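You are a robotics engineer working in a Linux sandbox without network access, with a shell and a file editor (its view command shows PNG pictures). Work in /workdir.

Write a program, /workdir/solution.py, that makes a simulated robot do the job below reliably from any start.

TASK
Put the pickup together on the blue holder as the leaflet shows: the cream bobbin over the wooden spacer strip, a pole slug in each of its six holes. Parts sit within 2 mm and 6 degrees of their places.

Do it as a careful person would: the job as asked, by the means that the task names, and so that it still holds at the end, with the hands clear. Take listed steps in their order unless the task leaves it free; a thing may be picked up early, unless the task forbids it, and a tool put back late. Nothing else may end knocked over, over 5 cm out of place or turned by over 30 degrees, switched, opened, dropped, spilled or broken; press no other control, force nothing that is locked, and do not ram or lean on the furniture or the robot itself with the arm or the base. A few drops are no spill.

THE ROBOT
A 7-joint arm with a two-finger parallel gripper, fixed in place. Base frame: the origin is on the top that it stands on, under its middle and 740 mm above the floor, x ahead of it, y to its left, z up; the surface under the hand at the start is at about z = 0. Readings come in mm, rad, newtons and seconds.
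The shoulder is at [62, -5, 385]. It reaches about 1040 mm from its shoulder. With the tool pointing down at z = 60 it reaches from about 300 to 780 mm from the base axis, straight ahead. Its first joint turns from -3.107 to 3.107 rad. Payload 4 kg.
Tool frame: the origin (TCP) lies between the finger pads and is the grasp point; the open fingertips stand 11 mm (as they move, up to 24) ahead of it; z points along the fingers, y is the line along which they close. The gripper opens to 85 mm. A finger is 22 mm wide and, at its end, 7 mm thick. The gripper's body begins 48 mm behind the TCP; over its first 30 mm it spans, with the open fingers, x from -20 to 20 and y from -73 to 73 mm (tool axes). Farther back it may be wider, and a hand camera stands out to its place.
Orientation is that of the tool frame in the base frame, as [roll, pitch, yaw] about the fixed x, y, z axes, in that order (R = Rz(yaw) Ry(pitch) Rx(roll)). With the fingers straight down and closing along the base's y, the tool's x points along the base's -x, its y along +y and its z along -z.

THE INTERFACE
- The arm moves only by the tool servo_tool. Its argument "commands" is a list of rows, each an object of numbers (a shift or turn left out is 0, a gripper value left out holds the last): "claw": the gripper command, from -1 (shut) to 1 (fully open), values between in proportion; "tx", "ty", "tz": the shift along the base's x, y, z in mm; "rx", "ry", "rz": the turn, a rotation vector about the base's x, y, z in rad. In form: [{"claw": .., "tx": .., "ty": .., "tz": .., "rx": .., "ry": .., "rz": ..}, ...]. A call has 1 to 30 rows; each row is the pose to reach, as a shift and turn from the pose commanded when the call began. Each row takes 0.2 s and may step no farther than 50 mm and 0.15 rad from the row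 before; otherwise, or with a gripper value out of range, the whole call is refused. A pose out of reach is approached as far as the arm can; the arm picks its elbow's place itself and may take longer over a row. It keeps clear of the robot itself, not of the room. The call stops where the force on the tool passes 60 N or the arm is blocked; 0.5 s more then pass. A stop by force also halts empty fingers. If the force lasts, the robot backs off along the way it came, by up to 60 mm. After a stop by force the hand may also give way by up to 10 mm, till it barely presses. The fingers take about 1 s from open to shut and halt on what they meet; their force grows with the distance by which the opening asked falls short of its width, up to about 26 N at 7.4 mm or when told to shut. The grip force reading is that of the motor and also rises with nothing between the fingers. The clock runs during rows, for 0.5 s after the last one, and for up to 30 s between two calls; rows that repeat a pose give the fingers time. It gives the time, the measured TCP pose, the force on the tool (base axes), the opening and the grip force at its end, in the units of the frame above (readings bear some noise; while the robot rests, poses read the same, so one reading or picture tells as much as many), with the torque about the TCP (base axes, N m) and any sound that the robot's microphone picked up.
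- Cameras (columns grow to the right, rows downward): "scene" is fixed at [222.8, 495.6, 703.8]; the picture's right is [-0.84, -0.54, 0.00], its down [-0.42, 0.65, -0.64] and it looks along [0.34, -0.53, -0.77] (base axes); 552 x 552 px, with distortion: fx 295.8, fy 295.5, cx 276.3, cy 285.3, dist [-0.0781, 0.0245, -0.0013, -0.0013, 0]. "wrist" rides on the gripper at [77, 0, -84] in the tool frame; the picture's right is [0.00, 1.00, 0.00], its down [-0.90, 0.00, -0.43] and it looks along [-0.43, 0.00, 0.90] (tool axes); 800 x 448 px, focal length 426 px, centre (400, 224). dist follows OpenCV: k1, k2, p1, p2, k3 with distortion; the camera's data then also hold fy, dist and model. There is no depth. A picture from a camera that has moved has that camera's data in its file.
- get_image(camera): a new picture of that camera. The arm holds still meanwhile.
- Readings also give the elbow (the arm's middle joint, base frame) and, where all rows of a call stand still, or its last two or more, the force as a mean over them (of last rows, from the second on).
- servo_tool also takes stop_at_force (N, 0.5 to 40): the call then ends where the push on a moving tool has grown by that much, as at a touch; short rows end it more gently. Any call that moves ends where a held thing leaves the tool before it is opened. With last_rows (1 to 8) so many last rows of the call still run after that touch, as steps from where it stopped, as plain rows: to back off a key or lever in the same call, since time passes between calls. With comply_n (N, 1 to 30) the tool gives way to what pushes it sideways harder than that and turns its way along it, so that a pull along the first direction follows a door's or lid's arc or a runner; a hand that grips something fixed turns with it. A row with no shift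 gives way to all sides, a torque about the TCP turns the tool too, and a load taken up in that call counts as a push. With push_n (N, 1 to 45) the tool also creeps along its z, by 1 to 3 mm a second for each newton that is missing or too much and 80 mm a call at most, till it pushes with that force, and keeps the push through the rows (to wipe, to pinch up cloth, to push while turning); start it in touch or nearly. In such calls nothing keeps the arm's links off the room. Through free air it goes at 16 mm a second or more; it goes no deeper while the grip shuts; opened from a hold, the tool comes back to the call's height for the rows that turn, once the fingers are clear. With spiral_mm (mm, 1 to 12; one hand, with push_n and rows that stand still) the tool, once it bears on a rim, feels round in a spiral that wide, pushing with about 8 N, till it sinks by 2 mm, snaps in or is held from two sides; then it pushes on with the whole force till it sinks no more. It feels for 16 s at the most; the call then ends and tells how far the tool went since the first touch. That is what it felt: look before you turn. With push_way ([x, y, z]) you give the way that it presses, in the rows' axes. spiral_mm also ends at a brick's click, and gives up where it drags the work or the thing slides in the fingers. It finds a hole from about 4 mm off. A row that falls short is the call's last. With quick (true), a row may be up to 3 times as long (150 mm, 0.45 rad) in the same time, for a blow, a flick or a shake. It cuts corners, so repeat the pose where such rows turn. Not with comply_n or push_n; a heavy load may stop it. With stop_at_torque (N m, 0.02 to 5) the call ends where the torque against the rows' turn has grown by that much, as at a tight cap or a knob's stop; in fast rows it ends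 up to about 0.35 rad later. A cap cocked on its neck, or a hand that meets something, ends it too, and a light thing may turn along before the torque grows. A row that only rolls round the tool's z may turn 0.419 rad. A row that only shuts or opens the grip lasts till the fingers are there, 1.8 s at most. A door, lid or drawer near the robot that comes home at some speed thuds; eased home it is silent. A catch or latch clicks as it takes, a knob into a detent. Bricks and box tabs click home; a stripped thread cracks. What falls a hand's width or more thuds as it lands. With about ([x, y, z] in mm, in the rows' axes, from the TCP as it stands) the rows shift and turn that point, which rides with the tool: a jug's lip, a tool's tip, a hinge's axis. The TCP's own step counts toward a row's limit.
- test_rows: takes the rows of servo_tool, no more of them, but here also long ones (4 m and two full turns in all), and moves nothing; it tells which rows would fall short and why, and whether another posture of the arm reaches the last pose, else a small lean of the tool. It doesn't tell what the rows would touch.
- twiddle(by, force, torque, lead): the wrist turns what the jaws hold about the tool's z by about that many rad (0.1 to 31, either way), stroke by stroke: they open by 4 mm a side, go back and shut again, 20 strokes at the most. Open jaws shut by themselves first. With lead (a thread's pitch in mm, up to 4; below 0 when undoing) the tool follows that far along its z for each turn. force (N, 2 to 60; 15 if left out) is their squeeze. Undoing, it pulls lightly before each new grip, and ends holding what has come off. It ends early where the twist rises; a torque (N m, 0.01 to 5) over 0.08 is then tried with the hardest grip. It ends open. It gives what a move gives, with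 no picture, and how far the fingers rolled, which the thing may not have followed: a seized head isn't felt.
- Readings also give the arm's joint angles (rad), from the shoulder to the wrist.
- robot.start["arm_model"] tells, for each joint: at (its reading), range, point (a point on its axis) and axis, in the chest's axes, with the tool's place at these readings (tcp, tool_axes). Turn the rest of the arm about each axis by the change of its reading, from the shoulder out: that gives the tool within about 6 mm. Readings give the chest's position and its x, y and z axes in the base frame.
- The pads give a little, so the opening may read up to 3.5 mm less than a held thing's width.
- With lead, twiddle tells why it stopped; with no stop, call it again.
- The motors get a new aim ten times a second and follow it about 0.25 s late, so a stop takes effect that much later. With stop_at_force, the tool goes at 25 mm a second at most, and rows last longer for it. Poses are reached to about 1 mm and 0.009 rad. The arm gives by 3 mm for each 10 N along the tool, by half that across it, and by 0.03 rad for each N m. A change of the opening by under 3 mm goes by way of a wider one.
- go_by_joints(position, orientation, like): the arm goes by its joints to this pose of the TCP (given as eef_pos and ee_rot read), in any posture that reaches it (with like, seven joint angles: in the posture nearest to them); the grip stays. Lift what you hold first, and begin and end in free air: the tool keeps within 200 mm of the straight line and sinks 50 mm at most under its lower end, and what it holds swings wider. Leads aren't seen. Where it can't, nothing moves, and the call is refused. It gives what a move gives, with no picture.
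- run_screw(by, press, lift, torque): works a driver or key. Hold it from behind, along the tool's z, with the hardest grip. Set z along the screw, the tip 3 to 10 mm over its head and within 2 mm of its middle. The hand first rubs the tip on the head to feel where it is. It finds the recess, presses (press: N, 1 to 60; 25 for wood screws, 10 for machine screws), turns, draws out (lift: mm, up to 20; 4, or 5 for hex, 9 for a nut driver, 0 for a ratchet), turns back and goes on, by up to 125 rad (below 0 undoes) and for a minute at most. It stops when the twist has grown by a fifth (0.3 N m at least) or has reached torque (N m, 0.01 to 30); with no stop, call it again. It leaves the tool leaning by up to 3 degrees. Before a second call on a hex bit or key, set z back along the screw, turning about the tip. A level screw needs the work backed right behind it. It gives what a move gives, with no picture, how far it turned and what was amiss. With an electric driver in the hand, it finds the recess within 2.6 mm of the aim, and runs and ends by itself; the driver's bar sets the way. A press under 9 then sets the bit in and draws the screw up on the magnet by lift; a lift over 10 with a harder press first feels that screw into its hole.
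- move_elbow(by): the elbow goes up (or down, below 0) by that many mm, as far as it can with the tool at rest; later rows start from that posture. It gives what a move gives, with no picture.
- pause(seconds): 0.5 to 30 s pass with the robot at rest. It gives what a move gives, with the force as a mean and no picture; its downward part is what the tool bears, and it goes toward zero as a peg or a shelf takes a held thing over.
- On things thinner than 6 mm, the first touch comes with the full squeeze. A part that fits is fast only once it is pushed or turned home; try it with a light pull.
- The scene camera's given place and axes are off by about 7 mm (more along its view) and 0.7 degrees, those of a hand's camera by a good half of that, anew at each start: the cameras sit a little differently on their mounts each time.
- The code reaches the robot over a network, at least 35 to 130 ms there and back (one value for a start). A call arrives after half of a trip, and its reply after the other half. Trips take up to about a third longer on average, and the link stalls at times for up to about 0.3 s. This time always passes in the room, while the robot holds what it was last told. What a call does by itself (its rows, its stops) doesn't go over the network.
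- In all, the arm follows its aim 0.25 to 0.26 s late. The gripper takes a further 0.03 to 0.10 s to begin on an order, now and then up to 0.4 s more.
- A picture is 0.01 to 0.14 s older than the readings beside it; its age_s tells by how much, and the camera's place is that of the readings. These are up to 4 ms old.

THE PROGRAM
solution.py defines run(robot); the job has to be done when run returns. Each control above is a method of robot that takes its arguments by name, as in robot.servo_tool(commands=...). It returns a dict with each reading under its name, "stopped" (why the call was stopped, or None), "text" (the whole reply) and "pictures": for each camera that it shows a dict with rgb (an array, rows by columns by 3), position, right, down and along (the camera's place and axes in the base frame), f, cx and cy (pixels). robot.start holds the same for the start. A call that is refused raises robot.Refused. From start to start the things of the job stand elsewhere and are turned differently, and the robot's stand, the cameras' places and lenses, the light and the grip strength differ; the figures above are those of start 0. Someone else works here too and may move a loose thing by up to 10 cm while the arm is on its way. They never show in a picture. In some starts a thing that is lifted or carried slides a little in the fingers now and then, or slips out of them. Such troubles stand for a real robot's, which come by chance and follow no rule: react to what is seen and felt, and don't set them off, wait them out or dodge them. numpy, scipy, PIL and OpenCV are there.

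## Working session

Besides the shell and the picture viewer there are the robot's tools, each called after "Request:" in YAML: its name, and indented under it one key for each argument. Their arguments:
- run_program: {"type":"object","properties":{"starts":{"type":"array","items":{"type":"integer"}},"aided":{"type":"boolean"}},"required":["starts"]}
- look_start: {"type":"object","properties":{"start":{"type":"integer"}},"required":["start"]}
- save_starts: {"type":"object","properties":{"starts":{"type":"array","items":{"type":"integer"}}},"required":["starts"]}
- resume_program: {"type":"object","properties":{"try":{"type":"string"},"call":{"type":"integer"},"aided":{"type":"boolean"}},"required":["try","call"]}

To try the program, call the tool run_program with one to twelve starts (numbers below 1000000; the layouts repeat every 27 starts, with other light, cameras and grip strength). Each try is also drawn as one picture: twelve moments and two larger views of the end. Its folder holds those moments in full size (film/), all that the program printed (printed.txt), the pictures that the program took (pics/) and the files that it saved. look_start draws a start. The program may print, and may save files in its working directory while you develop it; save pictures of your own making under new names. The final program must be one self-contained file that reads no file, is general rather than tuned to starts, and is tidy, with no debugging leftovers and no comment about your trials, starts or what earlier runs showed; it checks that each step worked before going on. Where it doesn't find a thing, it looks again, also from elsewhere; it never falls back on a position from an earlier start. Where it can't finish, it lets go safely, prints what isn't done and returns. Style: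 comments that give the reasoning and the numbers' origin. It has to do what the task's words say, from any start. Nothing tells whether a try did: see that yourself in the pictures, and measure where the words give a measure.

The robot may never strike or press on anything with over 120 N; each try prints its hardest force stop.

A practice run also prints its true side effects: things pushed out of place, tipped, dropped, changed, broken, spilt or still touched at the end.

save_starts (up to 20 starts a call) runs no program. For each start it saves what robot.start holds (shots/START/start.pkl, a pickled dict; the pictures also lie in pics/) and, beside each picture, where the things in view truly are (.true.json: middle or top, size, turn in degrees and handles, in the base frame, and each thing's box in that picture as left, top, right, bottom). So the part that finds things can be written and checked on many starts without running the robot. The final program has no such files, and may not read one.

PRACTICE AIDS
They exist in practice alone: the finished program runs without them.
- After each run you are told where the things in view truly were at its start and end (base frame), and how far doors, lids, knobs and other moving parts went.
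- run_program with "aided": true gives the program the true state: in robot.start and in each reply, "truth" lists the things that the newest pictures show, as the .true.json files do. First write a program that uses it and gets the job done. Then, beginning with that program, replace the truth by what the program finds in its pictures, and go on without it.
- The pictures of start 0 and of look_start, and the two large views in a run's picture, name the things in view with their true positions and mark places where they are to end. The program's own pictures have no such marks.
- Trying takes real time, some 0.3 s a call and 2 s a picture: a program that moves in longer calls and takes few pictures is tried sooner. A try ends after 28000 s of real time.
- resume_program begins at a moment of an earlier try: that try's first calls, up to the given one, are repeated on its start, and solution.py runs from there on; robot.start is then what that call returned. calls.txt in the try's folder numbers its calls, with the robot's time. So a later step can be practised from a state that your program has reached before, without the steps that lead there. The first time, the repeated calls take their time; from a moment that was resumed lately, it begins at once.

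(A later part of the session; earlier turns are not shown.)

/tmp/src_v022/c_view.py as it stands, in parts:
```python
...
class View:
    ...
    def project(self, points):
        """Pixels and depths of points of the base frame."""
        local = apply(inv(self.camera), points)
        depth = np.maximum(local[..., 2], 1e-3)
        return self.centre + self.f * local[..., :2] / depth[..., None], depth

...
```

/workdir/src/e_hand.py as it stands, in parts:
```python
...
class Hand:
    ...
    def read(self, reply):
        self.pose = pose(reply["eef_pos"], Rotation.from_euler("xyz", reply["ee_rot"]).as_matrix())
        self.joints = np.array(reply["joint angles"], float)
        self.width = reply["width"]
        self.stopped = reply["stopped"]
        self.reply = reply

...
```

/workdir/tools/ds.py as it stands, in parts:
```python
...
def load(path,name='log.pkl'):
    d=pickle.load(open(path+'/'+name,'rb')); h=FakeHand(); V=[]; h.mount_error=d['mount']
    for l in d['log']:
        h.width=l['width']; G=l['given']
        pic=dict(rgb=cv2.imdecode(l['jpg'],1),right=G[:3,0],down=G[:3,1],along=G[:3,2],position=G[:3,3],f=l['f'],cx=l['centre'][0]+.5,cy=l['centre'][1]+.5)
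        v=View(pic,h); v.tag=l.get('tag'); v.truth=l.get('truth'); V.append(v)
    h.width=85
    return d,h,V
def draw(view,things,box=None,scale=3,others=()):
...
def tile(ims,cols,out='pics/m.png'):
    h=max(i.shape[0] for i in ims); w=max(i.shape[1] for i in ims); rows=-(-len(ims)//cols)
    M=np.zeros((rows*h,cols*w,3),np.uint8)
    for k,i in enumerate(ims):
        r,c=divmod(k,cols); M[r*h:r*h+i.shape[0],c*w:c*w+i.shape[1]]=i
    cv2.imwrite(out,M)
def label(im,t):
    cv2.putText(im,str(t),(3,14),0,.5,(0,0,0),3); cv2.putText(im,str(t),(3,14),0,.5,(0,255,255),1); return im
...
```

```bash
cd /workdir; cat src/l_job.py; cat tools/spy.py tools/dev_run.py tools/ds.py tools/see.py
```

```text
# ---------------------------------------------------------------------------------------------
# The job.
# ---------------------------------------------------------------------------------------------

# Where to aim beside a seat, try by try, along the tool's x and y. A part goes in from 0.7 mm
# off; the fingers centre it in y, so that x is the less sure.
PECKS = ((0, 0), (0, 0), (0.7, 0), (-0.7, 0), (0, 0.7), (0, -0.7), (1.4, 0), (-1.4, 0))


class Job:
    def __init__(self, robot):
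        self.scene = robot.start["pictures"]["scene"]
        self.bench = Bench(robot)
        self.hand = self.bench.hand
        self.terrain = None
        self.parts = []
        self.ghosts = []       # what looked like a part from afar, but not from close by
        self.carried = None    # the part in the fingers
        self.held = None       # its pose in the tool's frame
        self.pickup_views = []

    # ----- looking -----

    def explore(self):
        bench = self.bench
        bench.holder = find_holder(bench, self.scene)
        bench.tall.append((ANY_EASEL, bench.holder))
        views = measure_holder(bench) + survey(bench)
        calibrate_on_holder(bench, views, (3, 2, 1.5, 1.5))
        self.terrain = Terrain(bench.holder, views)
        bench.tall[-1] = self.terrain.easel() or bench.tall[-1]
        for kind in (BASEPLATE, BLACK, WHITE, SPACER, MAGNET, SLUG):
            self.take_stock(kind, views)

    def take_stock(self, kind, views):
        """Lists the missing parts of a kind that the views seem to show, and gives them."""
        missing = (6 if kind is SLUG else 1) - sum(part.kind is kind for part in self.parts)
        known = self.parts + [ghost for ghost in self.ghosts if ghost.kind is kind]
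        if missing <= 0:
            return []
        found = (find_slugs(self.terrain, views, known)[:missing] if kind is SLUG
                 else list(filter(None, [find_part(self.terrain, kind, views, known)])))
        self.parts += found
        return found

    def around(self, part):
        return self.terrain.around(part.pose, [p for p in self.parts if p is not part])

    def open_hand(self, width=OPEN):
        """Sets the empty fingers to a width, high enough for their tips to touch nothing."""
        hand = self.hand
        if abs(hand.width - width) > 1.5:
            tips = self.bench.fingertips(hand.pose, width)[:, 2].min()
            rise = CRUISE - min(tips, self.bench.lowest(hand.pose))
            if rise > 3:
                self.bench.travel(shifted(hand.pose, rise * UP), 0)
            hand.grip(width)

    def close_views(self, part):
        """Pictures of a part from above, and aslant from both of its long sides."""
        self.open_hand()
        along = yaw_and_tilt(self.hand.pose)[0]
        if part.kind is not SLUG:
            along = heading(part.pose) + np.pi * (np.cos(heading(part.pose) - along) < 0)
        views = [self.bench.look_at(part.middle, 175, slanted(along + direction, slant))
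                 for direction, slant in ((1.1, 0.5), (0, 0.1), (-1.1, 0.5))]
        return [view for view in views if view]

    def track(self, base, views, others=()):
        """Measures the part that the next one goes on: the pickup has play on its pins."""
        seated = [part for part in self.parts if part.seated]
        others = [*others, *(part.solid for part in seated if part is not base)]
        score, now = best_fit(base.kind.shape, [base.pose], views, (6, 4, 3, 2, 1.5, 1.5), others,
                              [0.7, 0.7, 0.02, 2e-4, 2e-4, 0.01])[0]
        print(f"  base {score:.2f}", f6(offset(base.pose, now)))  # DEV
        if score < 0.2:
            raise Setback(f"the {base.kind.name} isn't seen where it was")
        move = now @ inv(base.pose)
        for part in {base, *seated}:
            part.pose = move @ part.pose
        self.terrain.build_ground(self.parts)

    def locate(self, part, base):
        """Measures a part from close by. If it isn't there, it is struck off the list."""
        views = self.close_views(part)
        if np.linalg.norm((part.middle - base.middle)[:2]) < 40:
            self.track(base, views, [part.solid])
            self.pickup_views = views
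        refit = refit_slug if part.kind is SLUG else refit_part
        found = refit(self.terrain, part, views, self.around(part))
        print(f"  refit {part.kind.name} {part.score:.2f}>{found.score:.2f} moved",  # DEV
              offset(part.pose, found.pose)[:3].round(1), f"lean {np.degrees(lean(found.pose)):.1f}", dev_true(self, found))  # DEV
        # An empty hole's rim has much the same edges as a slug's top.
        hollow = (base.kind is WHITE and abs(found.pose[2, 3] - base.pose[2, 3]) < 2
                  and np.abs(offset(base.pose, found.pose)[:2] / [30, 5]).max() < 1
                  and not filled(views, found.pose))
        if len(views) < 2 or found.score < 0.35 or hollow:
            self.parts.remove(part)
            return False
        part.pose, part.score = found.pose, found.score
        self.terrain.carve(views, part.middle, 75)
        return True

    def search(self, kind, base, place):
        """Looks for a missing part round a place, and then all over the bench."""
        bench = self.bench
        self.open_hand()
        for sweep in (lambda: look_round(bench, place * [1, 1, 0], 70), lambda: survey(bench),
                      lambda: survey(bench, wide=True)):
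            views = sweep()
            self.terrain.carve(views, place, 700)
            for _ in range(3):
                found = self.take_stock(kind, views)
                print("  search", len(views), [(p.middle.round(), round(p.score, 2)) for p in found])  # DEV
                if not found:
                    break
                if self.locate(found[0], base):
                    return found[0]
                self.ghosts.append(found[0])
                self.parts = [part for part in self.parts if part not in found]
        self.ghosts.clear()
        raise Setback("it wasn't found")

    # ----- handling -----

    def steer(self, T, rounds):
        """Brings the tool over T, as the camera's data tell its place; tells of a touch.

        Each call ends with its own scatter of 0.25 mm, so that the misses are averaged rather
        than chased. The arm ignores very short moves; each correction goes with a step down.
        """
        hand = self.hand
        for count in range(1, rounds + 1):
            if count > 1:
                hand.look()
            if hand.feel([*(T[:2, 3] - hand.pose[:2, 3]) / count, -1], 2):
                return True
        return False

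    def sighted(self, part, plan, reaches):
        """Corrects the plan by a picture from between the fingers; tells how well it matches."""
        view = self.hand.look()
        upright = np.abs(part.pose[2, :3]) > 0.7
        spread = np.r_[np.where(upright, 0.05, 0.7), np.where(upright, 0.003, 0.001)]
        score, T = best_fit(part.kind.shape, [part.pose], [view], reaches, self.around(part),
                            spread)[0]
        shift = (apply(T, part.kind.middle) - part.middle) * [1, 1, 0] * (score > 0.3)
        part.pose, plan.tool = shifted(part.pose, shift), shifted(plan.tool, shift)
        print(f"  sighted {score:.2f}", (shift @ plan.tool[:3, :3]).round(2), "tool off", offset(plan.tool, view.tool)[:3].round(2))  # DEV
        return score

    def pick(self, part, plan):
        hand = self.hand
        self.open_hand(plan.opening)
        # The way down lies between the pads, and starts with the tips over the part.
        line = plan.tool[:3, 1]
        out = unit(UP - line[2] * line)
        top = apply(part.pose, part.kind.shape.skin)[:, 2].max()
        clear = (top + 7 - self.bench.fingertips(plan.tool, plan.opening)[:, 2].min()) / out[2]
        self.bench.travel(shifted(plan.tool, clear * out))
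        part.failed.append(plan.tool)
        if self.sighted(part, plan, (3, 2, 1.5, 1.5)) < 0.2:
            raise Setback("it isn't under the fingers")
        if not self.steer(shifted(plan.tool, (clear - 1) * out), 2):
            hand.feel((plan.tool[2, 3] - hand.pose[2, 3]) / out[2] * out, 2)
        self.sighted(part, plan, (2, 1.5))
        if (hand.pose[:3, 3] - plan.tool[:3, 3]) @ out > 1.5:
            hand.go(shifted(hand.pose, clear * out), 15)
            raise Setback("the fingers met something beside it")
        # The fingers bring the part to their middle.
        self.carried, self.held = part, inv(hand.pose) @ plan.tool @ plan.held
        self.held[1, 3] = plan.held[1, 3]
        hand.grip(0)
        self.terrain.clear(part)
        hand.go(shifted(hand.pose, (clear + 5) * out), 10)
        print(f"  grip {hand.width:.1f} for {plan.width:.1f}")  # DEV
        if not self.holding(plan):
            raise Setback("the fingers didn't get it")
        part.failed.pop()

    def holding(self, plan):
        """The pads give, so that the opening may read up to 3.5 mm less than the part's width."""
        return max(plan.width - 4.5, 0.6) < self.hand.width < plan.width + 3

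    def in_hand(self, view):
        """Measures where the part is between the fingers. It may have slid down in them."""
        shape, T = self.carried.kind.shape, view.tool @ self.held
        if self.carried.kind is SLUG:
            # It mirrors its surroundings too much for more; a slide along it does no harm.
            score, found = best_fit(shape, [T], [view], (2, 1.5), (),
                                    [0.15, 0.15, 0.05, 0.005, 0.005, 0.002])[0]
            better = 0  # DEV
            slid = found  # DEV
        else:
            spread = [0.7, 0.7, 0.2, 0.005, 0.005, 0.03]
            score, found = best_fit(shape, [T], [view], (4, 3, 2, 1.5, 1.5), (), spread)[0]
            spread[2:5] = 0.7, 0.03, 0.03
            starts = [shifted(T, -down * UP) for down in (0, 1.5, 3, 4.5, 6, 8)]
            better, slid = best_fit(shape, starts, [view], (4, 3, 2, 1.5, 1.5), (), spread)[0]
            if better > score + 0.1:
                found = slid
        print(f"  in hand {score:.2f}", f6(offset(T, found)), f"| {better:.2f}", f6(offset(T, slid)), dev_true(self, Part(self.carried.kind, found, 0), view.tool))  # DEV
        self.held = inv(view.tool) @ found

    def aim(self, plan, base):
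        """The tool's pose for the goal, from one picture of the part and of what it goes on."""
        if not self.holding(plan):
            raise Setback("it slipped out of the fingers")
        view = self.hand.look()
        self.in_hand(view)
        if plan.goal.seat:
            before = base.pose
            self.track(base, [view], [(self.carried.kind.shape, view.tool @ self.held)])
            plan.goal.pose = base.pose @ inv(before) @ plan.goal.pose
        return plan.goal.pose @ inv(self.held)

    def carry(self, T):
        """Takes the tool to T, with the part that it holds as high as the fingers would go."""
        hand = self.hand
        hanging = apply(hand.pose @ self.held, self.carried.kind.shape.skin)[:, 2].min()
        self.bench.travel(T, CRUISE + max(self.bench.lowest(hand.pose) - hanging, 0))

    def put(self, plan, base):
        """Carries the part to the plan's goal and lets go of it there."""
        hand, goal, kind = self.hand, plan.goal, self.carried.kind
        entry = kind.entry if goal.seat else plan.lift
        self.carry(shifted(goal.pose @ inv(self.held), (entry + 13) * UP))
        T = self.aim(plan, base)
        for peck in PECKS:
            hand.go(shifted(T, (entry + 6) * UP), 10)
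            T = self.aim(plan, base) @ pose([*peck, 0])
            # Down till the part meets its seat, or the fingers its neighbours.
            if not (goal.seat and self.steer(T, 3)):
                hand.feel((T[2, 3] + plan.lift - 1.8 - hand.pose[2, 3]) * UP)
            hand.look()
            high = hand.pose[2, 3] - T[2, 3]
            print("  put", peck, (hand.pose[:3, 3] - T[:3, 3]).round(2), hand.stopped is not None, f"lift {plan.lift:.1f}", hand.reply["wrist_force"])  # DEV
            if high < kind.drop + 0.3 or not goal.seat:
                self.carried.pose = shifted(hand.pose @ self.held, -high * UP)
                return self.let_go()
            # A touch higher up than anything stands shows that the part has slid down.
            if high > entry + 1:
                self.held = inv(hand.pose) @ shifted(hand.pose @ self.held, (entry - high) * UP)
                T = shifted(T, (high - entry) * UP)
            hand.feel(3 * UP, 3, 20)
        raise Setback("it didn't go in")

    def let_go(self):
        hand, line = self.hand, self.hand.pose[:3, 1]
        hand.grip(hand.width + RELEASE)
        self.carried = None
        hand.go(shifted(hand.pose, 25 * unit(UP - line[2] * line)), 8)

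    def drag(self, planner, shift):
        """Presses lightly on a part's top with the shut fingers, and draws it along."""
        hand, T = self.hand, planner.press(shift)
        print("  drag", shift.round(1), T is not None)  # DEV
        if T is None:
            raise Setback("the fingers have no room at it")
        self.open_hand(0)
        self.bench.travel(shifted(T, 7 * UP))
        if hand.feel(-20 * UP):
            hand.rub(shift)
            planner.part.pose = shifted(planner.part.pose, 0.8 * shift)
        hand.go(shifted(hand.pose, 25 * UP), 10)

    def recover(self, plan):
        """After a setback: puts back what is still in the fingers, and gets them clear."""
        hand, part = self.hand, self.carried
        if part and hand.width > 0.6:
            try:
                self.carry(shifted(plan.tool, 12 * UP))
            except Setback as setback:
                print(f"{part.kind.name}: {setback}")
            hand.feel((BOARD_TOP - hand.pose[2, 3]) * UP, 2, 4)
            part.pose = hand.pose @ self.held
            part.failed.append(plan.tool)
        elif part:
            self.parts.remove(part)
        if part:
            self.let_go()
        self.bench.travel(shifted(hand.pose, max(0, CRUISE - self.bench.lowest(hand.pose)) * UP), 0)

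    # ----- the steps -----

    def fit_in(self, kind, base, seat):
        """Gets a part of a kind into a seat, which is given in the frame of the part under it."""
        part, plan, coaxed = None, None, 0
        for _ in range(14):
            try:
                print(f"== {kind.name} call {self.hand.robot.calls} t {self.hand.reply['clock']:.0f}")  # DEV
                part = self.fetch(kind, base, part)
                goal = base.pose @ seat
                miss = self.miss(part, goal)
                if self.sits(part, miss):
                    # It rests on level faces, which tells its height better than the pictures do.
                    part.pose, part.seated = goal @ pose([*miss[:2], 0], rot_z(miss[5])), True
                    self.terrain.build_ground(self.parts)
                    return part
                planner = Planner(self.bench, self.terrain, part, self.parts)
                if np.hypot(*miss[:2]) < 4 and miss[2] < 10 and coaxed < 2:
                    coaxed += 1
                    self.drag(planner, goal[:3, :2] @ -miss[:2])
                    continue
                spins = np.arange(4) * np.pi / 2 if kind is SLUG else [0]
                plan = planner.plan([Goal(goal @ pose(turn=rot_z(spin)) @ turn, kind.drop, seat=True)
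                                     for turn in kind.turns for spin in spins]
                                    + planner.stopovers())
                if plan is None:
                    self.drag(planner, planner.way_out())
                    continue
                print(f"  plan cost {plan.cost:.2f} goal {plan.goal.cost} w {plan.width:.1f} open {plan.opening:.1f} tip", apply(inv(plan.held), [0, 0, tip_ahead(plan.width)]).round(1), f"lift {plan.lift:.1f} lean {np.degrees(np.arccos(min(1, -plan.tool[2, 2]))):.0f}")  # DEV
                self.pick(part, plan)
                self.put(plan, base)
                coaxed = 0
            except Setback as setback:
                print(f"{kind.name}: {setback}")
                self.recover(plan)
        raise Setback(f"the {kind.name} couldn't be put in")

    def fetch(self, kind, base, last):
        """A loose part of the kind, newly measured: the one last handled, if it is there."""
        loose = [part for part in self.parts if part.kind is kind and not part.seated]
        if last and last not in loose:
            return self.search(kind, base, self.hand.pose[:3, 3])
        if not loose:
            return self.search(kind, base, base.middle)
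        part = last or max(loose, key=lambda p: p.score + 0.3 * (abs(p.pose[2, 2]) > 0.7))
        return part if self.locate(part, base) else self.search(kind, base, part.middle)

    def miss(self, part, goal):
        """The step from a seat to the part, whichever way round it lies."""
        T = min((part.pose @ turn for turn in part.kind.turns),
                key=lambda T: lean(T) if part.kind is SLUG else np.linalg.norm(offset(goal, T)[3:]))
        if part.kind is SLUG:
            T = pose(T[:3, 3], swing(UP, T[:3, 2]) @ goal[:3, :3])
        if np.linalg.norm(offset(goal, T)[:3]) < 15: print("  miss", f6(offset(goal, T)))  # DEV
        return offset(goal, T)

    def sits(self, part, miss):
        """Whether a part is in its seat, within the task's 2 mm and 6 degrees.

        Lying on an end stop would pitch the magnet by 0.05 rad, and on a neighbour roll it by
        0.3 rad; its roll reads up to 0.09 rad where there is none.
        """
        roll = 0.17 if part.kind in (MAGNET, SPACER) else 0.07
        return np.hypot(*miss[:2]) < 1.8 and (np.abs(miss[2:]) < [1.5, roll, 0.03, 0.07]).all()

    def build(self):
        self.explore()
        print([(p.kind.name, round(float(p.score), 2)) for p in self.parts])  # DEV
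        holder = Part(HOLDER_KIND, self.bench.holder, 1)
        plate = self.fit_in(BASEPLATE, holder, pose([0, 0, HOLDER_TOP]))
        spacer = self.fit_in(SPACER, plate, pose([0, PIN_Y, PLATE_TOP]))
        slot = (offset(plate.pose, spacer.pose)[1] - PIN_Y - 0.1) / 2
        self.fit_in(MAGNET, plate, pose([0, slot, PLATE_TOP]))
        self.fit_in(BLACK, plate, pose([0, -PIN_Y, PLATE_TOP + 4]))
        cream = self.fit_in(WHITE, plate, pose([0, PIN_Y, PLATE_TOP + 4]))
        for x in HOLE_XS:
            self.fit_in(SLUG, cream, pose([x, 0, 0]))

import pickle, time, traceback
np.set_printoptions(precision=2,suppress=True,linewidth=200)
class Spy:
    def __init__(s,robot): s.r=robot; s.truth={}; s.last={}; s.start=robot.start; s.Refused=robot.Refused; s.note(robot.start); s.calls=0
    def note(s,g):
        for t in g.get('truth',[]) or []:
            s.truth[(t['name'],tuple(t['centre']))]=t; s.last[t['name']]=t
        if 'truth' in g: s.now=g['truth']
        return g
    def __getattr__(s,k):
        f=getattr(s.r,k)
        def call(**a):
            s.calls+=1
            return s.note(f(**a))
        return call
ALL=[]
_look=Hand.look
def _logged(self):
    v=_look(self); ALL.append(dict(jpg=cv2.imencode(".jpg",v.rgb,[cv2.IMWRITE_JPEG_QUALITY,98,cv2.IMWRITE_JPEG_SAMPLING_FACTOR,cv2.IMWRITE_JPEG_SAMPLING_FACTOR_444])[1],given=v.given,f=v.f,centre=v.centre,width=v.width,tag=self.robot.calls,truth=[t for t in getattr(self.robot,'now',[]) if any(k in t['name'] for k in ('slug','bobbin','magnet','spacer','baseplate'))])); return v
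Hand.look=_logged
def dump(bench,spy,name='log.pkl',**more):
    pickle.dump(dict(log=ALL,truth=list(spy.truth.values()),holder=bench.holder,mount=bench.hand.mount_error,**more),open(name,'wb'))

def f6(o): return f'{o[:3].round(2)} {np.degrees(o[3:]).round(1)}'
NAMES={'baseplate':('pickup baseplate',11),'spacer strip':('spacer strip',2),'magnet':('bar magnet',2),'black bobbin':('black bobbin',6.5),'cream bobbin':('cream bobbin',6),'pole slug':('pole slug',7)}
def dev_true(job,part,frame=np.eye(4)):
    name,z=NAMES[part.kind.name]; c=apply(part.pose,[0,0,z])
    L=[t for t in getattr(job.hand.robot,'now',[]) if t['name']==name]
    if not L: return 'T:none'
    t=min(L,key=lambda t:np.linalg.norm(t['centre']-c))
    return f"T:{((t['centre']-c)@frame[:3,:3]).round(1)} tilt {t['tilt']}"
def run(robot):
    robot=Spy(robot); job=Job(robot); t=time.time()
    out=open('out.txt','w')
    import builtins
    def pr(*a,**k):
        builtins.print(*a,file=out,flush=True)
        if a and not str(a[0]).startswith((' ','=','[')): builtins.print(*a)
    globals()['print']=pr
    try:
        job.build(); print('DONE',round(time.time()-t),'cpu',round(time.process_time()))
    except Exception: print(traceback.format_exc()[-600:])
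    finally: dump(job.bench,robot)
import sys,pickle,time,glob,os
sys.path.insert(0,'/workdir/tools')
from lib import source
exec(source())
np.set_printoptions(precision=2,suppress=True,linewidth=200)
class FakeHand:
    def __init__(s): s.mount_error=np.eye(4); s.width=85; s.spin=0; s.pose=pose([450,200,200],POINT_DOWN)
def load(path,name='log.pkl'):
    d=pickle.load(open(path+'/'+name,'rb')); h=FakeHand(); V=[]; h.mount_error=d['mount']
    for l in d['log']:
        h.width=l['width']; G=l['given']
        pic=dict(rgb=cv2.imdecode(l['jpg'],1),right=G[:3,0],down=G[:3,1],along=G[:3,2],position=G[:3,3],f=l['f'],cx=l['centre'][0]+.5,cy=l['centre'][1]+.5)
        v=View(pic,h); v.tag=l.get('tag'); v.truth=l.get('truth'); V.append(v)
    h.width=85
    return d,h,V
def draw(view,things,box=None,scale=3,others=()):
    im=cv2.resize(view.rgb[...,::-1],None,fx=scale,fy=scale,interpolation=cv2.INTER_CUBIC)
    for k,(shape,T) in enumerate(things):
        _,_,px,_,_=edges_in_view(view,shape,T,others)
        for p in px: cv2.circle(im,tuple(np.round(((p+.5)*scale-.5)*16).astype(int).tolist()),16,[(0,0,255),(0,255,0),(255,0,255),(255,255,0)][k%4],-1,cv2.LINE_AA,4)
    if box is not None:
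        c,(w,h)=box; x,y=int((c[0]-w/2)*scale),int((c[1]-h/2)*scale); im=cv2.copyMakeBorder(im,900*scale,900*scale,900*scale,900*scale,cv2.BORDER_CONSTANT)
        x=int(np.clip(x,-900*scale,1200*scale)); y=int(np.clip(y,-900*scale,900*scale))
        im=im[y+900*scale:y+900*scale+h*scale,x+900*scale:x+900*scale+w*scale].copy()
    return im
def tile(ims,cols,out='pics/m.png'):
    h=max(i.shape[0] for i in ims); w=max(i.shape[1] for i in ims); rows=-(-len(ims)//cols)
    M=np.zeros((rows*h,cols*w,3),np.uint8)
    for k,i in enumerate(ims):
        r,c=divmod(k,cols); M[r*h:r*h+i.shape[0],c*w:c*w+i.shape[1]]=i
    cv2.imwrite(out,M)
def label(im,t):
    cv2.putText(im,str(t),(3,14),0,.5,(0,0,0),3); cv2.putText(im,str(t),(3,14),0,.5,(0,255,255),1); return im
SH={'pickup baseplate':(baseplate_shape(),22),'spacer strip':(spacer_shape(),4),'bar magnet':(magnet_shape(),4),'black bobbin':(bobbin_shape(True),12),'cream bobbin':(bobbin_shape(False),12),'pole slug':(slug_shape(),14)}
def first_truth(d):
    out=[]
    for t in d['truth']:
        if t['name'] in SH and not any(o['name']==t['name'] and (t['name']!='pole slug' or np.linalg.norm(np.subtract(o['centre'],t['centre']))<4 or sum(q['name']=='pole slug' for q in out)>=6) for o in out): out.append(t)
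    return out
# see.py run tag tag ... [w h scale]: crops round the fingertips (closed) or the holder/whole (open)
exec(open('/workdir/tools/ds.py').read())
def near(V,tag): return min(V,key=lambda v:abs(v.tag-tag))
def show(run,tags,box=(260,200),scale=1,at=None,cols=4,things=lambda v:[]):
    d,h,V=load('runs/'+run); ims=[]
    for t in tags:
        v=near(V,t); p=apply(v.tool,[0,0,30]) if at is None else (apply(d['holder'],[0,0,35]) if isinstance(at,str) else np.array(at,float))
        ims.append(label(draw(v,things(v),(v.project(p)[0],box),scale),f'{run[-2:]} {v.tag}'))
    return ims
```

```bash
cd /workdir; pkill -f mon.txt; ls shots/1 shots/1/pics; python3 - <<'E'
import json,glob,numpy as np
for s in range(27):
    seen=[]
    for f in sorted(glob.glob(f'shots/{s}/pics/*.true.json')):
        d=json.load(open(f)); L=d if isinstance(d,list) else d.get('things',d)
        for t in L:
            if not any(o['name']==t['name'] and np.allclose(o['centre'],t['centre'],atol=1) for o in seen): seen.append(t)
    if s==0: print(seen[0], sorted(set(t['name'] for t in seen)))
    out=[]
    for t in seen:
        if any(k in t['name'] for k in ('slug','bobbin','magnet','spacer','baseplate')):
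            r=np.hypot(t['centre'][0]-60,t['centre'][1]); 
            tl=t.get('tilt',0)
            if r>690 or tl>2: out.append(f"{t['name'].split()[-1 if 'bobbin' not in t['name'] else 0]} r{r:.0f} t{tl:.0f} z{t['centre'][2]:.0f}")
    print(s,len([t for t in seen if any(k in t['name'] for k in ('slug','bobbin','magnet','spacer','baseplate'))]),'; '.join(out))
E
```

```text
shots/1:
pics
start.pkl

shots/1/pics:
000_scene.json
000_scene.png
000_scene.true.json
000_wrist.json
000_wrist.png
000_wrist.true.json
{'name': 'pickup baseplate', 'centre': [710.0, -7.0, 16.0], 'size': [95.0, 38.0, 22.0], 'yaw': 159.0, 'tilt': 6, 'foot_top_z': [0.0, 32.0], 'box': [226, 246, 246, 266]} ['bar magnet', 'black bobbin', 'cream bobbin', 'knob box', 'pickup baseplate', 'pickup holder', 'pickup parts board', 'pole slug', 'spacer strip', 'string box', 'tailpiece']
0 11 baseplate r650 t6 z16
1 8 baseplate r759 t3 z11; cream r498 t12 z13
2 6 baseplate r704 t0 z20
3 7 baseplate r727 t0 z20
4 11 baseplate r430 t3 z11; magnet r523 t10 z16; black r181 t3 z8; slug r287 t90 z2
5 7 magnet r718 t0 z11; slug r702 t0 z7
6 11 baseplate r740 t0 z20; magnet r691 t0 z11
7 8 magnet r662 t12 z8
8 9 baseplate r763 t34 z13; cream r535 t34 z10
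9 8 baseplate r693 t0 z20; magnet r696 t10 z14; slug r709 t0 z16
10 10 baseplate r748 t0 z20; slug r709 t0 z16; slug r691 t0 z16
11 7 
12 10 baseplate r708 t6 z16; slug r635 t90 z2
13 10 baseplate r729 t6 z16; black r600 t14 z14
14 9 baseplate r701 t8 z17
15 9 magnet r671 t60 z6; cream r538 t18 z14
16 7 baseplate r709 t3 z11; black r744 t0 z15; cream r574 t24 z13
17 10 baseplate r593 t3 z11; magnet r687 t17 z10; cream r337 t41 z11
18 8 cream r546 t14 z13
19 8 baseplate r700 t0 z20; magnet r682 t17 z10; cream r482 t90 z9; slug r767 t0 z16; slug r704 t0 z7
20 9 baseplate r761 t6 z16
21 9 baseplate r702 t0 z20; slug r441 t90 z2
22 10 baseplate r709 t0 z20; magnet r709 t180 z2; black r378 t11 z12
23 11 baseplate r710 t6 z16; slug r577 t90 z2; slug r700 t0 z7
24 8 
25 11 baseplate r730 t0 z20; cream r588 t11 z12
26 9 baseplate r692 t0 z20; slug r758 t0 z7; slug r714 t90 z2
```

View /workdir/start0/pics/000_scene.png

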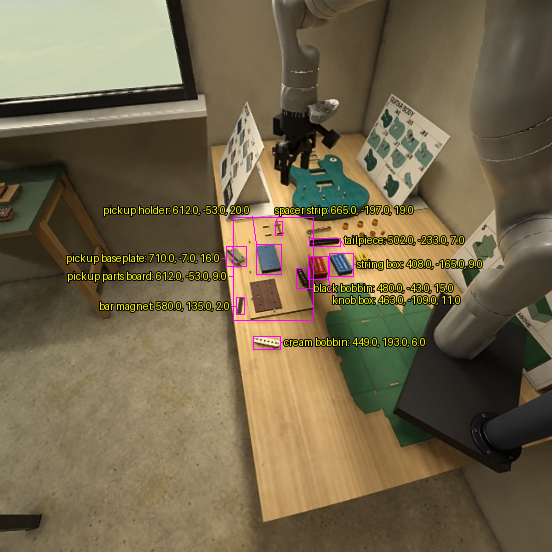

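```bash
cd /workdir; ls -d runs/024*; ls runs/024_start12; sed -n 1,45p runs/024_start12/calls.txt | cut -c1-200; cat runs/024_start12/printed.txt | head
```

```text
runs/024_start0
runs/024_start1
runs/024_start12
runs/024_start2
runs/024_start21
runs/024_start30
calls.txt
film
film.png
log.pkl
out.txt
pics
printed.txt
solution.py
1 3.2 s servo_tool
2 3.2 s get_image
3 6.0 s servo_tool
4 6.1 s get_image
5 8.0 s servo_tool
6 8.1 s get_image
7 10.9 s servo_tool
8 10.9 s get_image
9 14.7 s servo_tool
10 14.8 s get_image
11 17.6 s servo_tool
12 17.6 s get_image
13 21.2 s servo_tool
14 22.1 s servo_tool
15 23.0 s servo_tool
16 23.1 s get_image
17 26.4 s servo_tool
18 27.5 s servo_tool
19 28.7 s servo_tool
20 30.0 s servo_tool
21 30.9 s servo_tool
22 31.9 s servo_tool
23 32.9 s servo_tool
24 34.2 s servo_tool
25 35.0 s servo_tool
26 35.9 s servo_tool
27 39.8 s servo_tool
28 41.4 s servo_tool
29 43.5 s go_by_joints
30 46.4 s servo_tool
31 46.5 s get_image
32 48.6 s servo_tool
33 48.7 s get_image
34 51.0 s servo_tool
35 51.1 s get_image
36 53.2 s servo_tool
37 53.3 s get_image
38 56.5 s servo_tool
39 56.5 s get_image
40 59.5 s servo_tool
41 59.5 s get_image
42 62.1 s servo_tool
43 62.1 s get_image
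44 64.1 s servo_tool
45 65.4 s servo_tool
baseplate: stopped in row 7: the held thing left the tool; the commanded pose is now the measured one
magnet: the fingers didn't get it
magnet: it isn't under the fingers
magnet: the fingers didn't get it
magnet: the fingers didn't get it
magnet: the fingers didn't get it
magnet: the fingers didn't get it
magnet: the fingers didn't get it
magnet: the fingers didn't get it
magnet: the fingers didn't get it
```

```bash
cd /workdir; grep -v "^  base\|^  sighted\|in hand" runs/024_start2/out.txt | cut -c1-170 | head -120
```

```text
[('baseplate', 0.67), ('black bobbin', 0.6), ('cream bobbin', 0.69), ('spacer strip', 0.63), ('magnet', 0.78), ('pole slug', 0.58), ('pole slug', 0.54), ('pole slug', 0.5
== baseplate call 57 t 67
  refit baseplate 0.67>0.67 moved [-0.1  0.4 -0.2] lean 0.0 T:[0.  0.5 0.2] tilt 0
  plan cost 0.98 goal 0.0 w 37.8 open 46.8 tip [ 0. -0.  2.] lift 0.0 lean 0
  grip 37.9 for 37.8
  put (0, 0) [-0.44  0.1   0.92] True lift 0.0 [0.6, 1.4, 0.7]
== baseplate call 88 t 136
  refit baseplate 0.67>0.56 moved [-0.1  0.1 -0. ] lean 0.0 T:[ 0.6 -0.2  0.2] tilt 0
  miss [ 0.17  0.29 -0.01] [-0.   0.  -0.6]
== spacer strip call 96 t 141
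  refit spacer strip 0.63>0.58 moved [-0.8 -0.8 -0.8] lean 0.0 T:[-0.5 -0.9  0.2] tilt 0
  plan cost 1.10 goal 0.0 w 6.2 open 15.2 tip [ 0.  0. -2.] lift 2.6 lean 0
  grip 5.9 for 6.2
  put (0, 0) [-0.09 -0.75  2.28] True lift 2.6 [-0.2, -0.4, 1.5]
== spacer strip call 126 t 176
  refit spacer strip 0.58>0.58 moved [0.4 0.6 0. ] lean 0.0 T:[-0.2 -0.3  0.2] tilt 0
  miss [-0.53  0.12  0.  ] [-0.   0.  -0.3]
== magnet call 134 t 183
  refit magnet 0.78>0.85 moved [ 0.6 -0.5 -0. ] lean 2.7 T:[-0.   0.3  0.2] tilt 0
  plan cost 1.66 goal 0.0 w 12.0 open 21.0 tip [-4.  0.  2.] lift 2.7 lean 3
  grip 0.1 for 12.0
magnet: the fingers didn't get it
== magnet call 154 t 205
  search 6 [(array([489., 478.,  11.]), np.float64(0.74))]
  refit magnet 0.74>0.72 moved [ 0.5 -0.6 -0.8] lean 0.0 T:[-0.1  0.2  0.2] tilt 0
  plan cost 1.56 goal 0.0 w 12.0 open 21.0 tip [-0.  -0.   1.9] lift 2.7 lean 0
  grip 11.7 for 12.0
  put (0, 0) [0.06 0.23 2.37] True lift 2.7 [0.2, 0.5, 0.7]
== magnet call 197 t 241
  refit magnet 0.72>0.79 moved [-0.3  0.4 -1. ] lean 0.0 T:[ 0.4 -0.   1.2] tilt 0
  miss [-0.05 -0.2  -1.01] [-0.   0.   0.2]
== black bobbin call 204 t 246
  refit black bobbin 0.60>0.69 moved [ 1.   0.  -1.8] lean 180.0 T:[ 0.  -0.1 -0.8] tilt 0
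  plan cost 10.75 goal 8 w 70.9 open 79.9 tip [-0.  -0.3  5.5] lift 0.0 lean 35
  grip 71.5 for 70.9
black bobbin: it slipped out of the fingers
black bobbin: stopped in row 3: the held thing left the tool; the commanded pose is now the measured one
== black bobbin call 226 t 282
  refit black bobbin 0.69>0.07 moved [-1.7  1.9  5.3] lean 111.3 T:[ 1.8 16.  -1.4] tilt 90
  search 6 [(array([604., 461.,  14.]), np.float64(0.53))]
  refit black bobbin 0.53>0.41 moved [ 0.4 -4.1 -1. ] lean 92.2 T:[ 0.1  0.2 -0.6] tilt 90
  plan cost 8.35 goal 6.5 w 70.9 open 79.9 tip [-0.   5.9 10.2] lift 0.0 lean 0
  grip 71.7 for 70.9
  put (0, 0) [ 0.45  0.58 -0.48] False lift 0.0 [-0.3, -0.4, 2.3]
== black bobbin call 269 t 348
  refit black bobbin 0.41>0.26 moved [-0.4 -3.2 -3.9] lean 90.0 T:[-3.8 -1.3  0.6] tilt 180
  search 6 [(array([624., 435.,  15.]), np.float64(0.66))]
  refit black bobbin 0.66>0.64 moved [ 0.3  0.2 -1.1] lean 180.0 T:[-0.5 -0.1 -0.6] tilt 180
  plan cost 10.91 goal 8 w 70.9 open 79.9 tip [0.  0.3 5.5] lift 0.0 lean 35
black bobbin: it isn't under the fingers
== black bobbin call 300 t 395
  refit black bobbin 0.64>0.00 moved [ 0.6  0.2 13.3] lean 0.0 T:[-59.3   1.5  -0.3] tilt 180
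  search 6 [(array([564., 437.,  15.]), np.float64(0.7))]
  refit black bobbin 0.70>0.68 moved [ 0.2 -0.8 -1.2] lean 180.0 T:[-0.8 -0.6 -0.6] tilt 180
  plan cost 11.27 goal 8 w 70.9 open 79.9 tip [-0.  -6.5  1. ] lift 4.7 lean 52
  grip 71.7 for 70.9
  put (0, 0) [-0.48 -1.02  6.38] True lift 4.7 [-1.0, -0.2, 0.7]
== black bobbin call 343 t 446
  refit black bobbin 0.68>0.52 moved [-2.1  0.  -1.4] lean 90.0 T:[ 0.6  0.  -0. ] tilt 90
  plan cost 3.60 goal 0.0 w 70.9 open 79.9 tip [-0.   1.6  1. ] lift 0.0 lean 58
  grip 71.7 for 70.9
  put (0, 0) [0.28 0.86 0.38] True lift 0.0 [0.0, 0.6, 1.0]
== black bobbin call 374 t 484
  refit black bobbin 0.52>0.55 moved [ 0.5 -0.3 -0.1] lean 0.0 T:[-0.6 -0.2 -0.2] tilt 0
  miss [-0.25 -0.8  -0.1 ] [-0.   0.   0.2]
== cream bobbin call 381 t 491
  refit cream bobbin 0.69>0.62 moved [ 1.  -0.9  0.2] lean 0.0 T:[-0.   0.8  0.2] tilt 0
  plan cost 1.01 goal 0.0 w 70.9 open 79.9 tip [-0. -0.  5.] lift 0.0 lean 0
  grip 71.5 for 70.9
  put (0, 0) [-0.24  0.1   0.19] True lift 0.0 [-0.8, 0.0, 1.1]
== cream bobbin call 410 t 522
  refit cream bobbin 0.62>0.69 moved [-0.2  0.4 -0.1] lean 0.0 T:[ 0.1 -0.1  0.3] tilt 0
  miss [ 0.02  0.34 -0.1 ] [-0.   0.   0.2]
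== pole slug call 417 t 530
  refit pole slug 0.58>0.50 moved [ 1.  -0.2 -0.3] lean 0.0 T:[-0.6  0.2  0.5] tilt 0
  plan cost 1.30 goal 0.0 w 4.8 open 13.8 tip [-6.   0.   6.6] lift 6.1 lean 0
  grip 4.7 for 4.8
  put (0, 0) [0.42 0.12 4.56] False lift 6.1 [-0.6, 0.2, 0.6]
== pole slug call 446 t 558
  refit pole slug 0.50>0.66 moved [ 0.4 -0.2  0.2] lean 0.0 T:[ 0.4 -0.3 -1. ] tilt 0
  miss [0.05 0.01 0.17] [-0.  0. -0.]
== pole slug call 453 t 564
  refit pole slug 0.54>0.60 moved [-0.2 -0.2 -0.8] lean 0.0 T:[ 0.3 -0.2  0.3] tilt 0
  plan cost 1.37 goal 0.0 w 4.8 open 13.8 tip [6.  0.  4.6] lift 8.1 lean 0
  grip 4.9 for 4.8
  put (0, 0) [-0.29 -0.22  6.33] False lift 8.1 [0.7, 0.0, 0.0]
== pole slug call 483 t 595
  refit pole slug 0.60>0.65 moved [-0.6 -0.6  0.4] lean 0.0 T:[ 0.   0.4 -1.2] tilt 0
  miss [-0.07  0.24  0.35] [ 0. -0. -0.]
== pole slug call 490 t 600
  refit pole slug 0.54>0.44 moved [0.7 0.2 1.5] lean 0.0 T:[-0.4 -0.4 -1.9] tilt 0
  plan cost 1.34 goal 0.0 w 4.8 open 13.8 tip [-6.  -0.   6.6] lift 6.1 lean 0
  grip 4.7 for 4.8
pole slug: it slipped out of the fingers
== pole slug call 510 t 622
  search 6 [(array([402., 359.,  13.]), np.float64(0.53))]
  refit pole slug 0.53>0.46 moved [ 0.8  1.1 -0.9] lean 0.0 T:[-0.2 -0.8  3.7] tilt 0
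  plan cost 1.29 goal 0.0 w 4.8 open 13.8 tip [-6.   0.   5.6] lift 7.1 lean 0
  grip 4.9 for 4.8
  put (0, 0) [ 0.35 -0.44  6.15] False lift 7.1 [0.3, 0.6, -0.2]
== pole slug call 553 t 660
  refit pole slug 0.46>0.68 moved [-0.1  0.5 -0.2] lean 0.0 T:[-0.8  0.7 -0.6] tilt 0
  miss [-0.19  0.51 -0.29] [-0.  0.  0.]
== pole slug call 560 t 665
  refit pole slug 0.54>0.61 moved [ 0.1 -0.9 -0. ] lean 0.0 T:[-0.1  0.4  0.5] tilt 0
  plan cost 1.31 goal 0.0 w 4.8 open 13.8 tip [-6.  -0.   4.6] lift 8.1 lean 0
  grip 0.2 for 4.8
pole slug: the fingers didn't get it
== pole slug call 579 t 685
  search 6 [(array([492., 363.,  11.]), np.float64(0.84))]
  refit pole slug 0.84>0.29 moved [-0.  -0.4 -1. ] lean 90.0 T:[ 3.6 22.6 33.8] tilt 0
  search 6 [(array([409., 523.,   7.]), np.float64(0.69))]
  refit pole slug 0.69>0.68 moved [ 0.2 -0.1 -0.4] lean 0.0 T:[-0.3  0.3  0.3] tilt 0
  plan cost 1.33 goal 0.0 w 4.8 open 13.8 tip [-6.  -0.   4.6] lift 8.1 lean 0
  grip 4.9 for 4.8
  put (0, 0) [0.14 0.04 6.94] False lift 8.1 [-0.7, -0.7, 0.7]
== pole slug call 628 t 738
  refit pole slug 0.68>0.63 moved [ 0.4 -0.5 -0.2] lean 0.0 T:[ 0.3  0.3 -0.5] tilt 0
  miss [ 0.11  0.17 -0.38] [-0.  0.  0.]
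== pole slug call 635 t 745
```

```bash
cd /workdir; cat > /tmp/a.py <<'E'
exec(open('/workdir/tools/see.py').read())
d,h,V=load('runs/024_start2')
ims=[]
for lo,hi in ((204,212),(300,330)):
    L=[v for v in V if lo<=v.tag<=hi and v.width>84][-3:]
    for v in L:
        t=[t for t in v.truth if t['name']=='black bobbin']
        if t: ims.append(label(draw(v,[],(v.project(np.array(t[0]['centre']))[0],(220,160)),2),f"{v.tag} {t[0]['tilt']} z{t[0]['centre'][2]}"))
tile(ims,3)
E
python3 /tmp/a.py; sed -n '/call 560/,$p' runs/024_start2/out.txt | cut -c1-170 | head -90
```

```text
== pole slug call 560 t 665
  refit pole slug 0.54>0.61 moved [ 0.1 -0.9 -0. ] lean 0.0 T:[-0.1  0.4  0.5] tilt 0
  plan cost 1.31 goal 0.0 w 4.8 open 13.8 tip [-6.  -0.   4.6] lift 8.1 lean 0
  sighted 0.34 [ 0.02 -0.25  0.  ] tool off [ -2.78  -0.25 -15.77]
  sighted 0.50 [-0.27  0.03  0.  ] tool off [ 0.27 -0.22 -0.14]
  grip 0.2 for 4.8
pole slug: the fingers didn't get it
== pole slug call 579 t 685
  search 6 [(array([492., 363.,  11.]), np.float64(0.84))]
  base 0.57 [-0.39  0.47  0.01] [-0.   0.   0.4]
  refit pole slug 0.84>0.29 moved [-0.  -0.4 -1. ] lean 90.0 T:[ 3.6 22.6 33.8] tilt 0
  search 6 [(array([409., 523.,   7.]), np.float64(0.69))]
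  refit pole slug 0.69>0.68 moved [ 0.2 -0.1 -0.4] lean 0.0 T:[-0.3  0.3  0.3] tilt 0
  plan cost 1.33 goal 0.0 w 4.8 open 13.8 tip [-6.  -0.   4.6] lift 8.1 lean 0
  sighted 0.38 [-0.53  0.18  0.  ] tool off [ -0.15  -2.12 -15.88]
  sighted 0.51 [0.   0.01 0.  ] tool off [-0.    0.33 -0.38]
  grip 4.9 for 4.8
  in hand 0.52 [ 0.01 -0.04 -0.  ] [ 0.  0. -0.] | 0.00 [ 0.01 -0.04 -0.  ] [ 0.  0. -0.] T:[ 0.2 -0.7  0.2] tilt 0
  base 0.82 [ 0.83 -0.43  0.  ] [ 0.  -0.  -0.2]
  in hand 0.51 [ 0.03 -0.   -0.  ] [-0.  0. -0.] | 0.00 [ 0.03 -0.   -0.  ] [-0.  0. -0.] T:[ 0.3 -0.4 -0.5] tilt 1
  base 0.71 [-0.02 -0.08  0.  ] [ 0.  -0.  -0.2]
  put (0, 0) [0.14 0.04 6.94] False lift 8.1 [-0.7, -0.7, 0.7]
== pole slug call 628 t 738
  base 0.70 [-0.57  0.09  0.01] [-0.   0.   0.1]
  refit pole slug 0.68>0.63 moved [ 0.4 -0.5 -0.2] lean 0.0 T:[ 0.3  0.3 -0.5] tilt 0
  miss [ 0.11  0.17 -0.38] [-0.  0.  0.]
== pole slug call 635 t 745
  refit pole slug 0.53>0.41 moved [ 0.5  0.3 -0. ] lean 0.0 T:[0.1 0.1 0.3] tilt 0
  plan cost 1.56 goal 0.0 w 4.8 open 13.8 tip [-6.   0.   4.6] lift 8.0 lean 0
  sighted 0.60 [-0.46  0.5   0.  ] tool off [  1.47  -0.88 -13.68]
  sighted 0.63 [0.06 0.24 0.  ] tool off [-0.45 -0.43  0.47]
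  grip 5.0 for 4.8
  in hand 0.37 [ 0.03 -0.01 -0.  ] [-0.  0. -0.] | 0.00 [ 0.03 -0.01 -0.  ] [-0.  0. -0.] T:[ 0.2 -0.4  0.1] tilt 0
  base 0.71 [-0.4  -0.29  0.  ] [-0. -0. -0.]
  in hand 0.43 [ 0.08  0.01 -0.01] [-0.   0.1 -0. ] | 0.00 [ 0.08  0.01 -0.01] [-0.   0.1 -0. ] T:[ 0.1 -0.1 -0.3] tilt 0
  base 0.54 [0.15 0.27 0.  ] [-0.   0.  -0.1]
  put (0, 0) [ 0.71  0.03 14.06] True lift 8.0 [0.3, -0.7, 0.8]
  in hand 0.27 [-0.02 -0.05  0.  ] [ 0. -0.  0.] | 0.00 [-0.02 -0.05  0.  ] [ 0. -0.  0.] T:[ 0.5 -0.4 -2.3] tilt 0
  base 0.26 [-0.34  0.1   0.  ] [-0.  -0.  -0.5]
  put (0, 0) [ 0.08 -0.09 19.12] True lift 8.0 [0.1, 0.7, 0.3]
  in hand 0.13 [-0.02 -0.05  0.  ] [ 0. -0. -0.] | 0.00 [-0.02 -0.05  0.  ] [ 0. -0. -0.] T:[ 0.3 -0.4 -9.6] tilt 0
  base 0.34 [-0.32  1.2  -0.  ] [-0.   0.   0.2]
  put (0.7, 0) [ 0.32  0.24 25.72] True lift 8.0 [-0.4, -0.5, 1.6]
  in hand 0.14 [-0.    0.08  0.  ] [-0. -0. -0.] | 0.00 [-0.    0.08  0.  ] [-0. -0. -0.] T:[ 4.9 -1.1 -5.2] tilt 0
  base 0.00 [0. 0. 0.] [ 0. -0. -0.]
pole slug: the cream bobbin isn't seen where it was
== pole slug call 693 t 803
  refit pole slug 0.41>0.21 moved [ 0.5 -0.  10.7] lean 0.0 T:[-0.4 -0.4 12.4] tilt 0
  search 6 [(array([202., 313.,   7.]), np.float64(0.6))]
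  refit pole slug 0.60>0.45 moved [ 0.2  0.5 -0.3] lean 0.0 T:[-0.2 -0.6  0.3] tilt 0
  plan cost 3.40 goal 0.0 w 4.8 open 13.8 tip [-6.  -0.   2.6] lift 6.7 lean 0
  sighted 0.37 [-0.75  0.    0.  ] tool off [  2.53   2.74 -17.58]
  sighted 0.65 [-0.05  0.38  0.  ] tool off [-0.08 -0.28 -0.84]
  grip 4.9 for 4.8
  in hand 0.45 [ 0.05 -0.01 -0.  ] [0. 0. 0.] | 0.00 [ 0.05 -0.01 -0.  ] [0. 0. 0.] T:[ 0.5  0.4 -0. ] tilt 0
  base 0.00 [0. 0. 0.] [ 0. -0. -0.]
pole slug: the cream bobbin isn't seen where it was
== pole slug call 736 t 855
  refit pole slug 0.45>0.60 moved [0.7 0.3 0.2] lean 0.0 T:[-0.  -0.5  0.3] tilt 0
  plan cost 3.42 goal 0.0 w 4.8 open 13.8 tip [-6.  -0.   2.6] lift 6.7 lean 0
  sighted 0.37 [ 0.1  -0.08  0.  ] tool off [ -0.8    1.85 -18.28]
  sighted 0.60 [-0.45  0.19  0.  ] tool off [-0.01  0.02  0.3 ]
  grip 0.0 for 4.8
pole slug: the fingers didn't get it
== pole slug call 757 t 880
  search 6 [(array([422., 367.,  22.]), np.float64(0.74))]
  refit pole slug 0.74>0.73 moved [-0.   0.1  0.4] lean 90.0 T:[42.9 18.8 23.3] tilt 0
  drag [ -0. -18.   0.] True
== pole slug call 781 t 914
  refit pole slug 0.73>0.03 moved [0.2 1.2 0.2] lean 90.0 T:[42.6 32.  23.5] tilt 0
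  search 6 [(array([528., 423.,  11.]), np.float64(0.62))]
  refit pole slug 0.62>0.15 moved [ 0.1 -0.1 -0.4] lean 90.0 T:[21.6 70.4 -9.4] tilt 90
  search 6 [(array([551., 493.,  -0.]), np.float64(0.43))]
  refit pole slug 0.43>0.39 moved [-0.2 -1.4  1.6] lean 90.0 T:[-0.2  0.1  1.9] tilt 90
  plan cost 10.61 goal 8 w 13.3 open 22.3 tip [-0.4 -8.   6.9] lift 0.0 lean 0
  sighted 0.20 [0. 0. 0.] tool off [ 0.5  -0.27 -9.66]
  sighted 0.27 [0. 0. 0.] tool off [-0.13 -0.62 -0.25]
  grip 13.6 for 13.3
  in hand 0.19 [-0.02  0.02 -0.  ] [-0. -0. -0.] | 0.00 [-0.02  0.02 -0.  ] [-0. -0. -0.] T:[ 0.1 -0.1 -2.3] tilt 91
  in hand 0.21 [-0.01  0.01  0.  ] [-0. -0. -0.] | 0.00 [-0.01  0.01  0.  ] [-0. -0. -0.] T:[ 0.1 -0.4 -2.8] tilt 91
  put (0, 0) [-0.25  1.58 -1.73] False lift 0.0 [0.4, 1.0, 0.4]
== pole slug call 832 t 972
  refit pole slug 0.39>0.53 moved [ 0.   0.8 -0.6] lean 90.0 T:[-0.8  0.9 -0.2] tilt 90
  plan cost 6.76 goal 0.0 w 4.8 open 13.8 tip [-7.4 -0.   3.7] lift 6.9 lean 58
  sighted 0.64 [-0.04  0.31 -0.06] tool off [13.16 -1.63 -8.47]
  sighted 0.61 [-0.11 -0.09 -0.18] tool off [12.85 -1.59 -8.93]
pole slug: the fingers met something beside it
== pole slug call 855 t 1004
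  refit pole slug 0.53>0.50 moved [0.  0.5 0.2] lean 90.0 T:[ 0.1  1.1 -0.2] tilt 90
  plan cost 6.78 goal 0.0 w 4.8 open 13.8 tip [-7.4  0.  10.2] lift 6.8 lean 58
```

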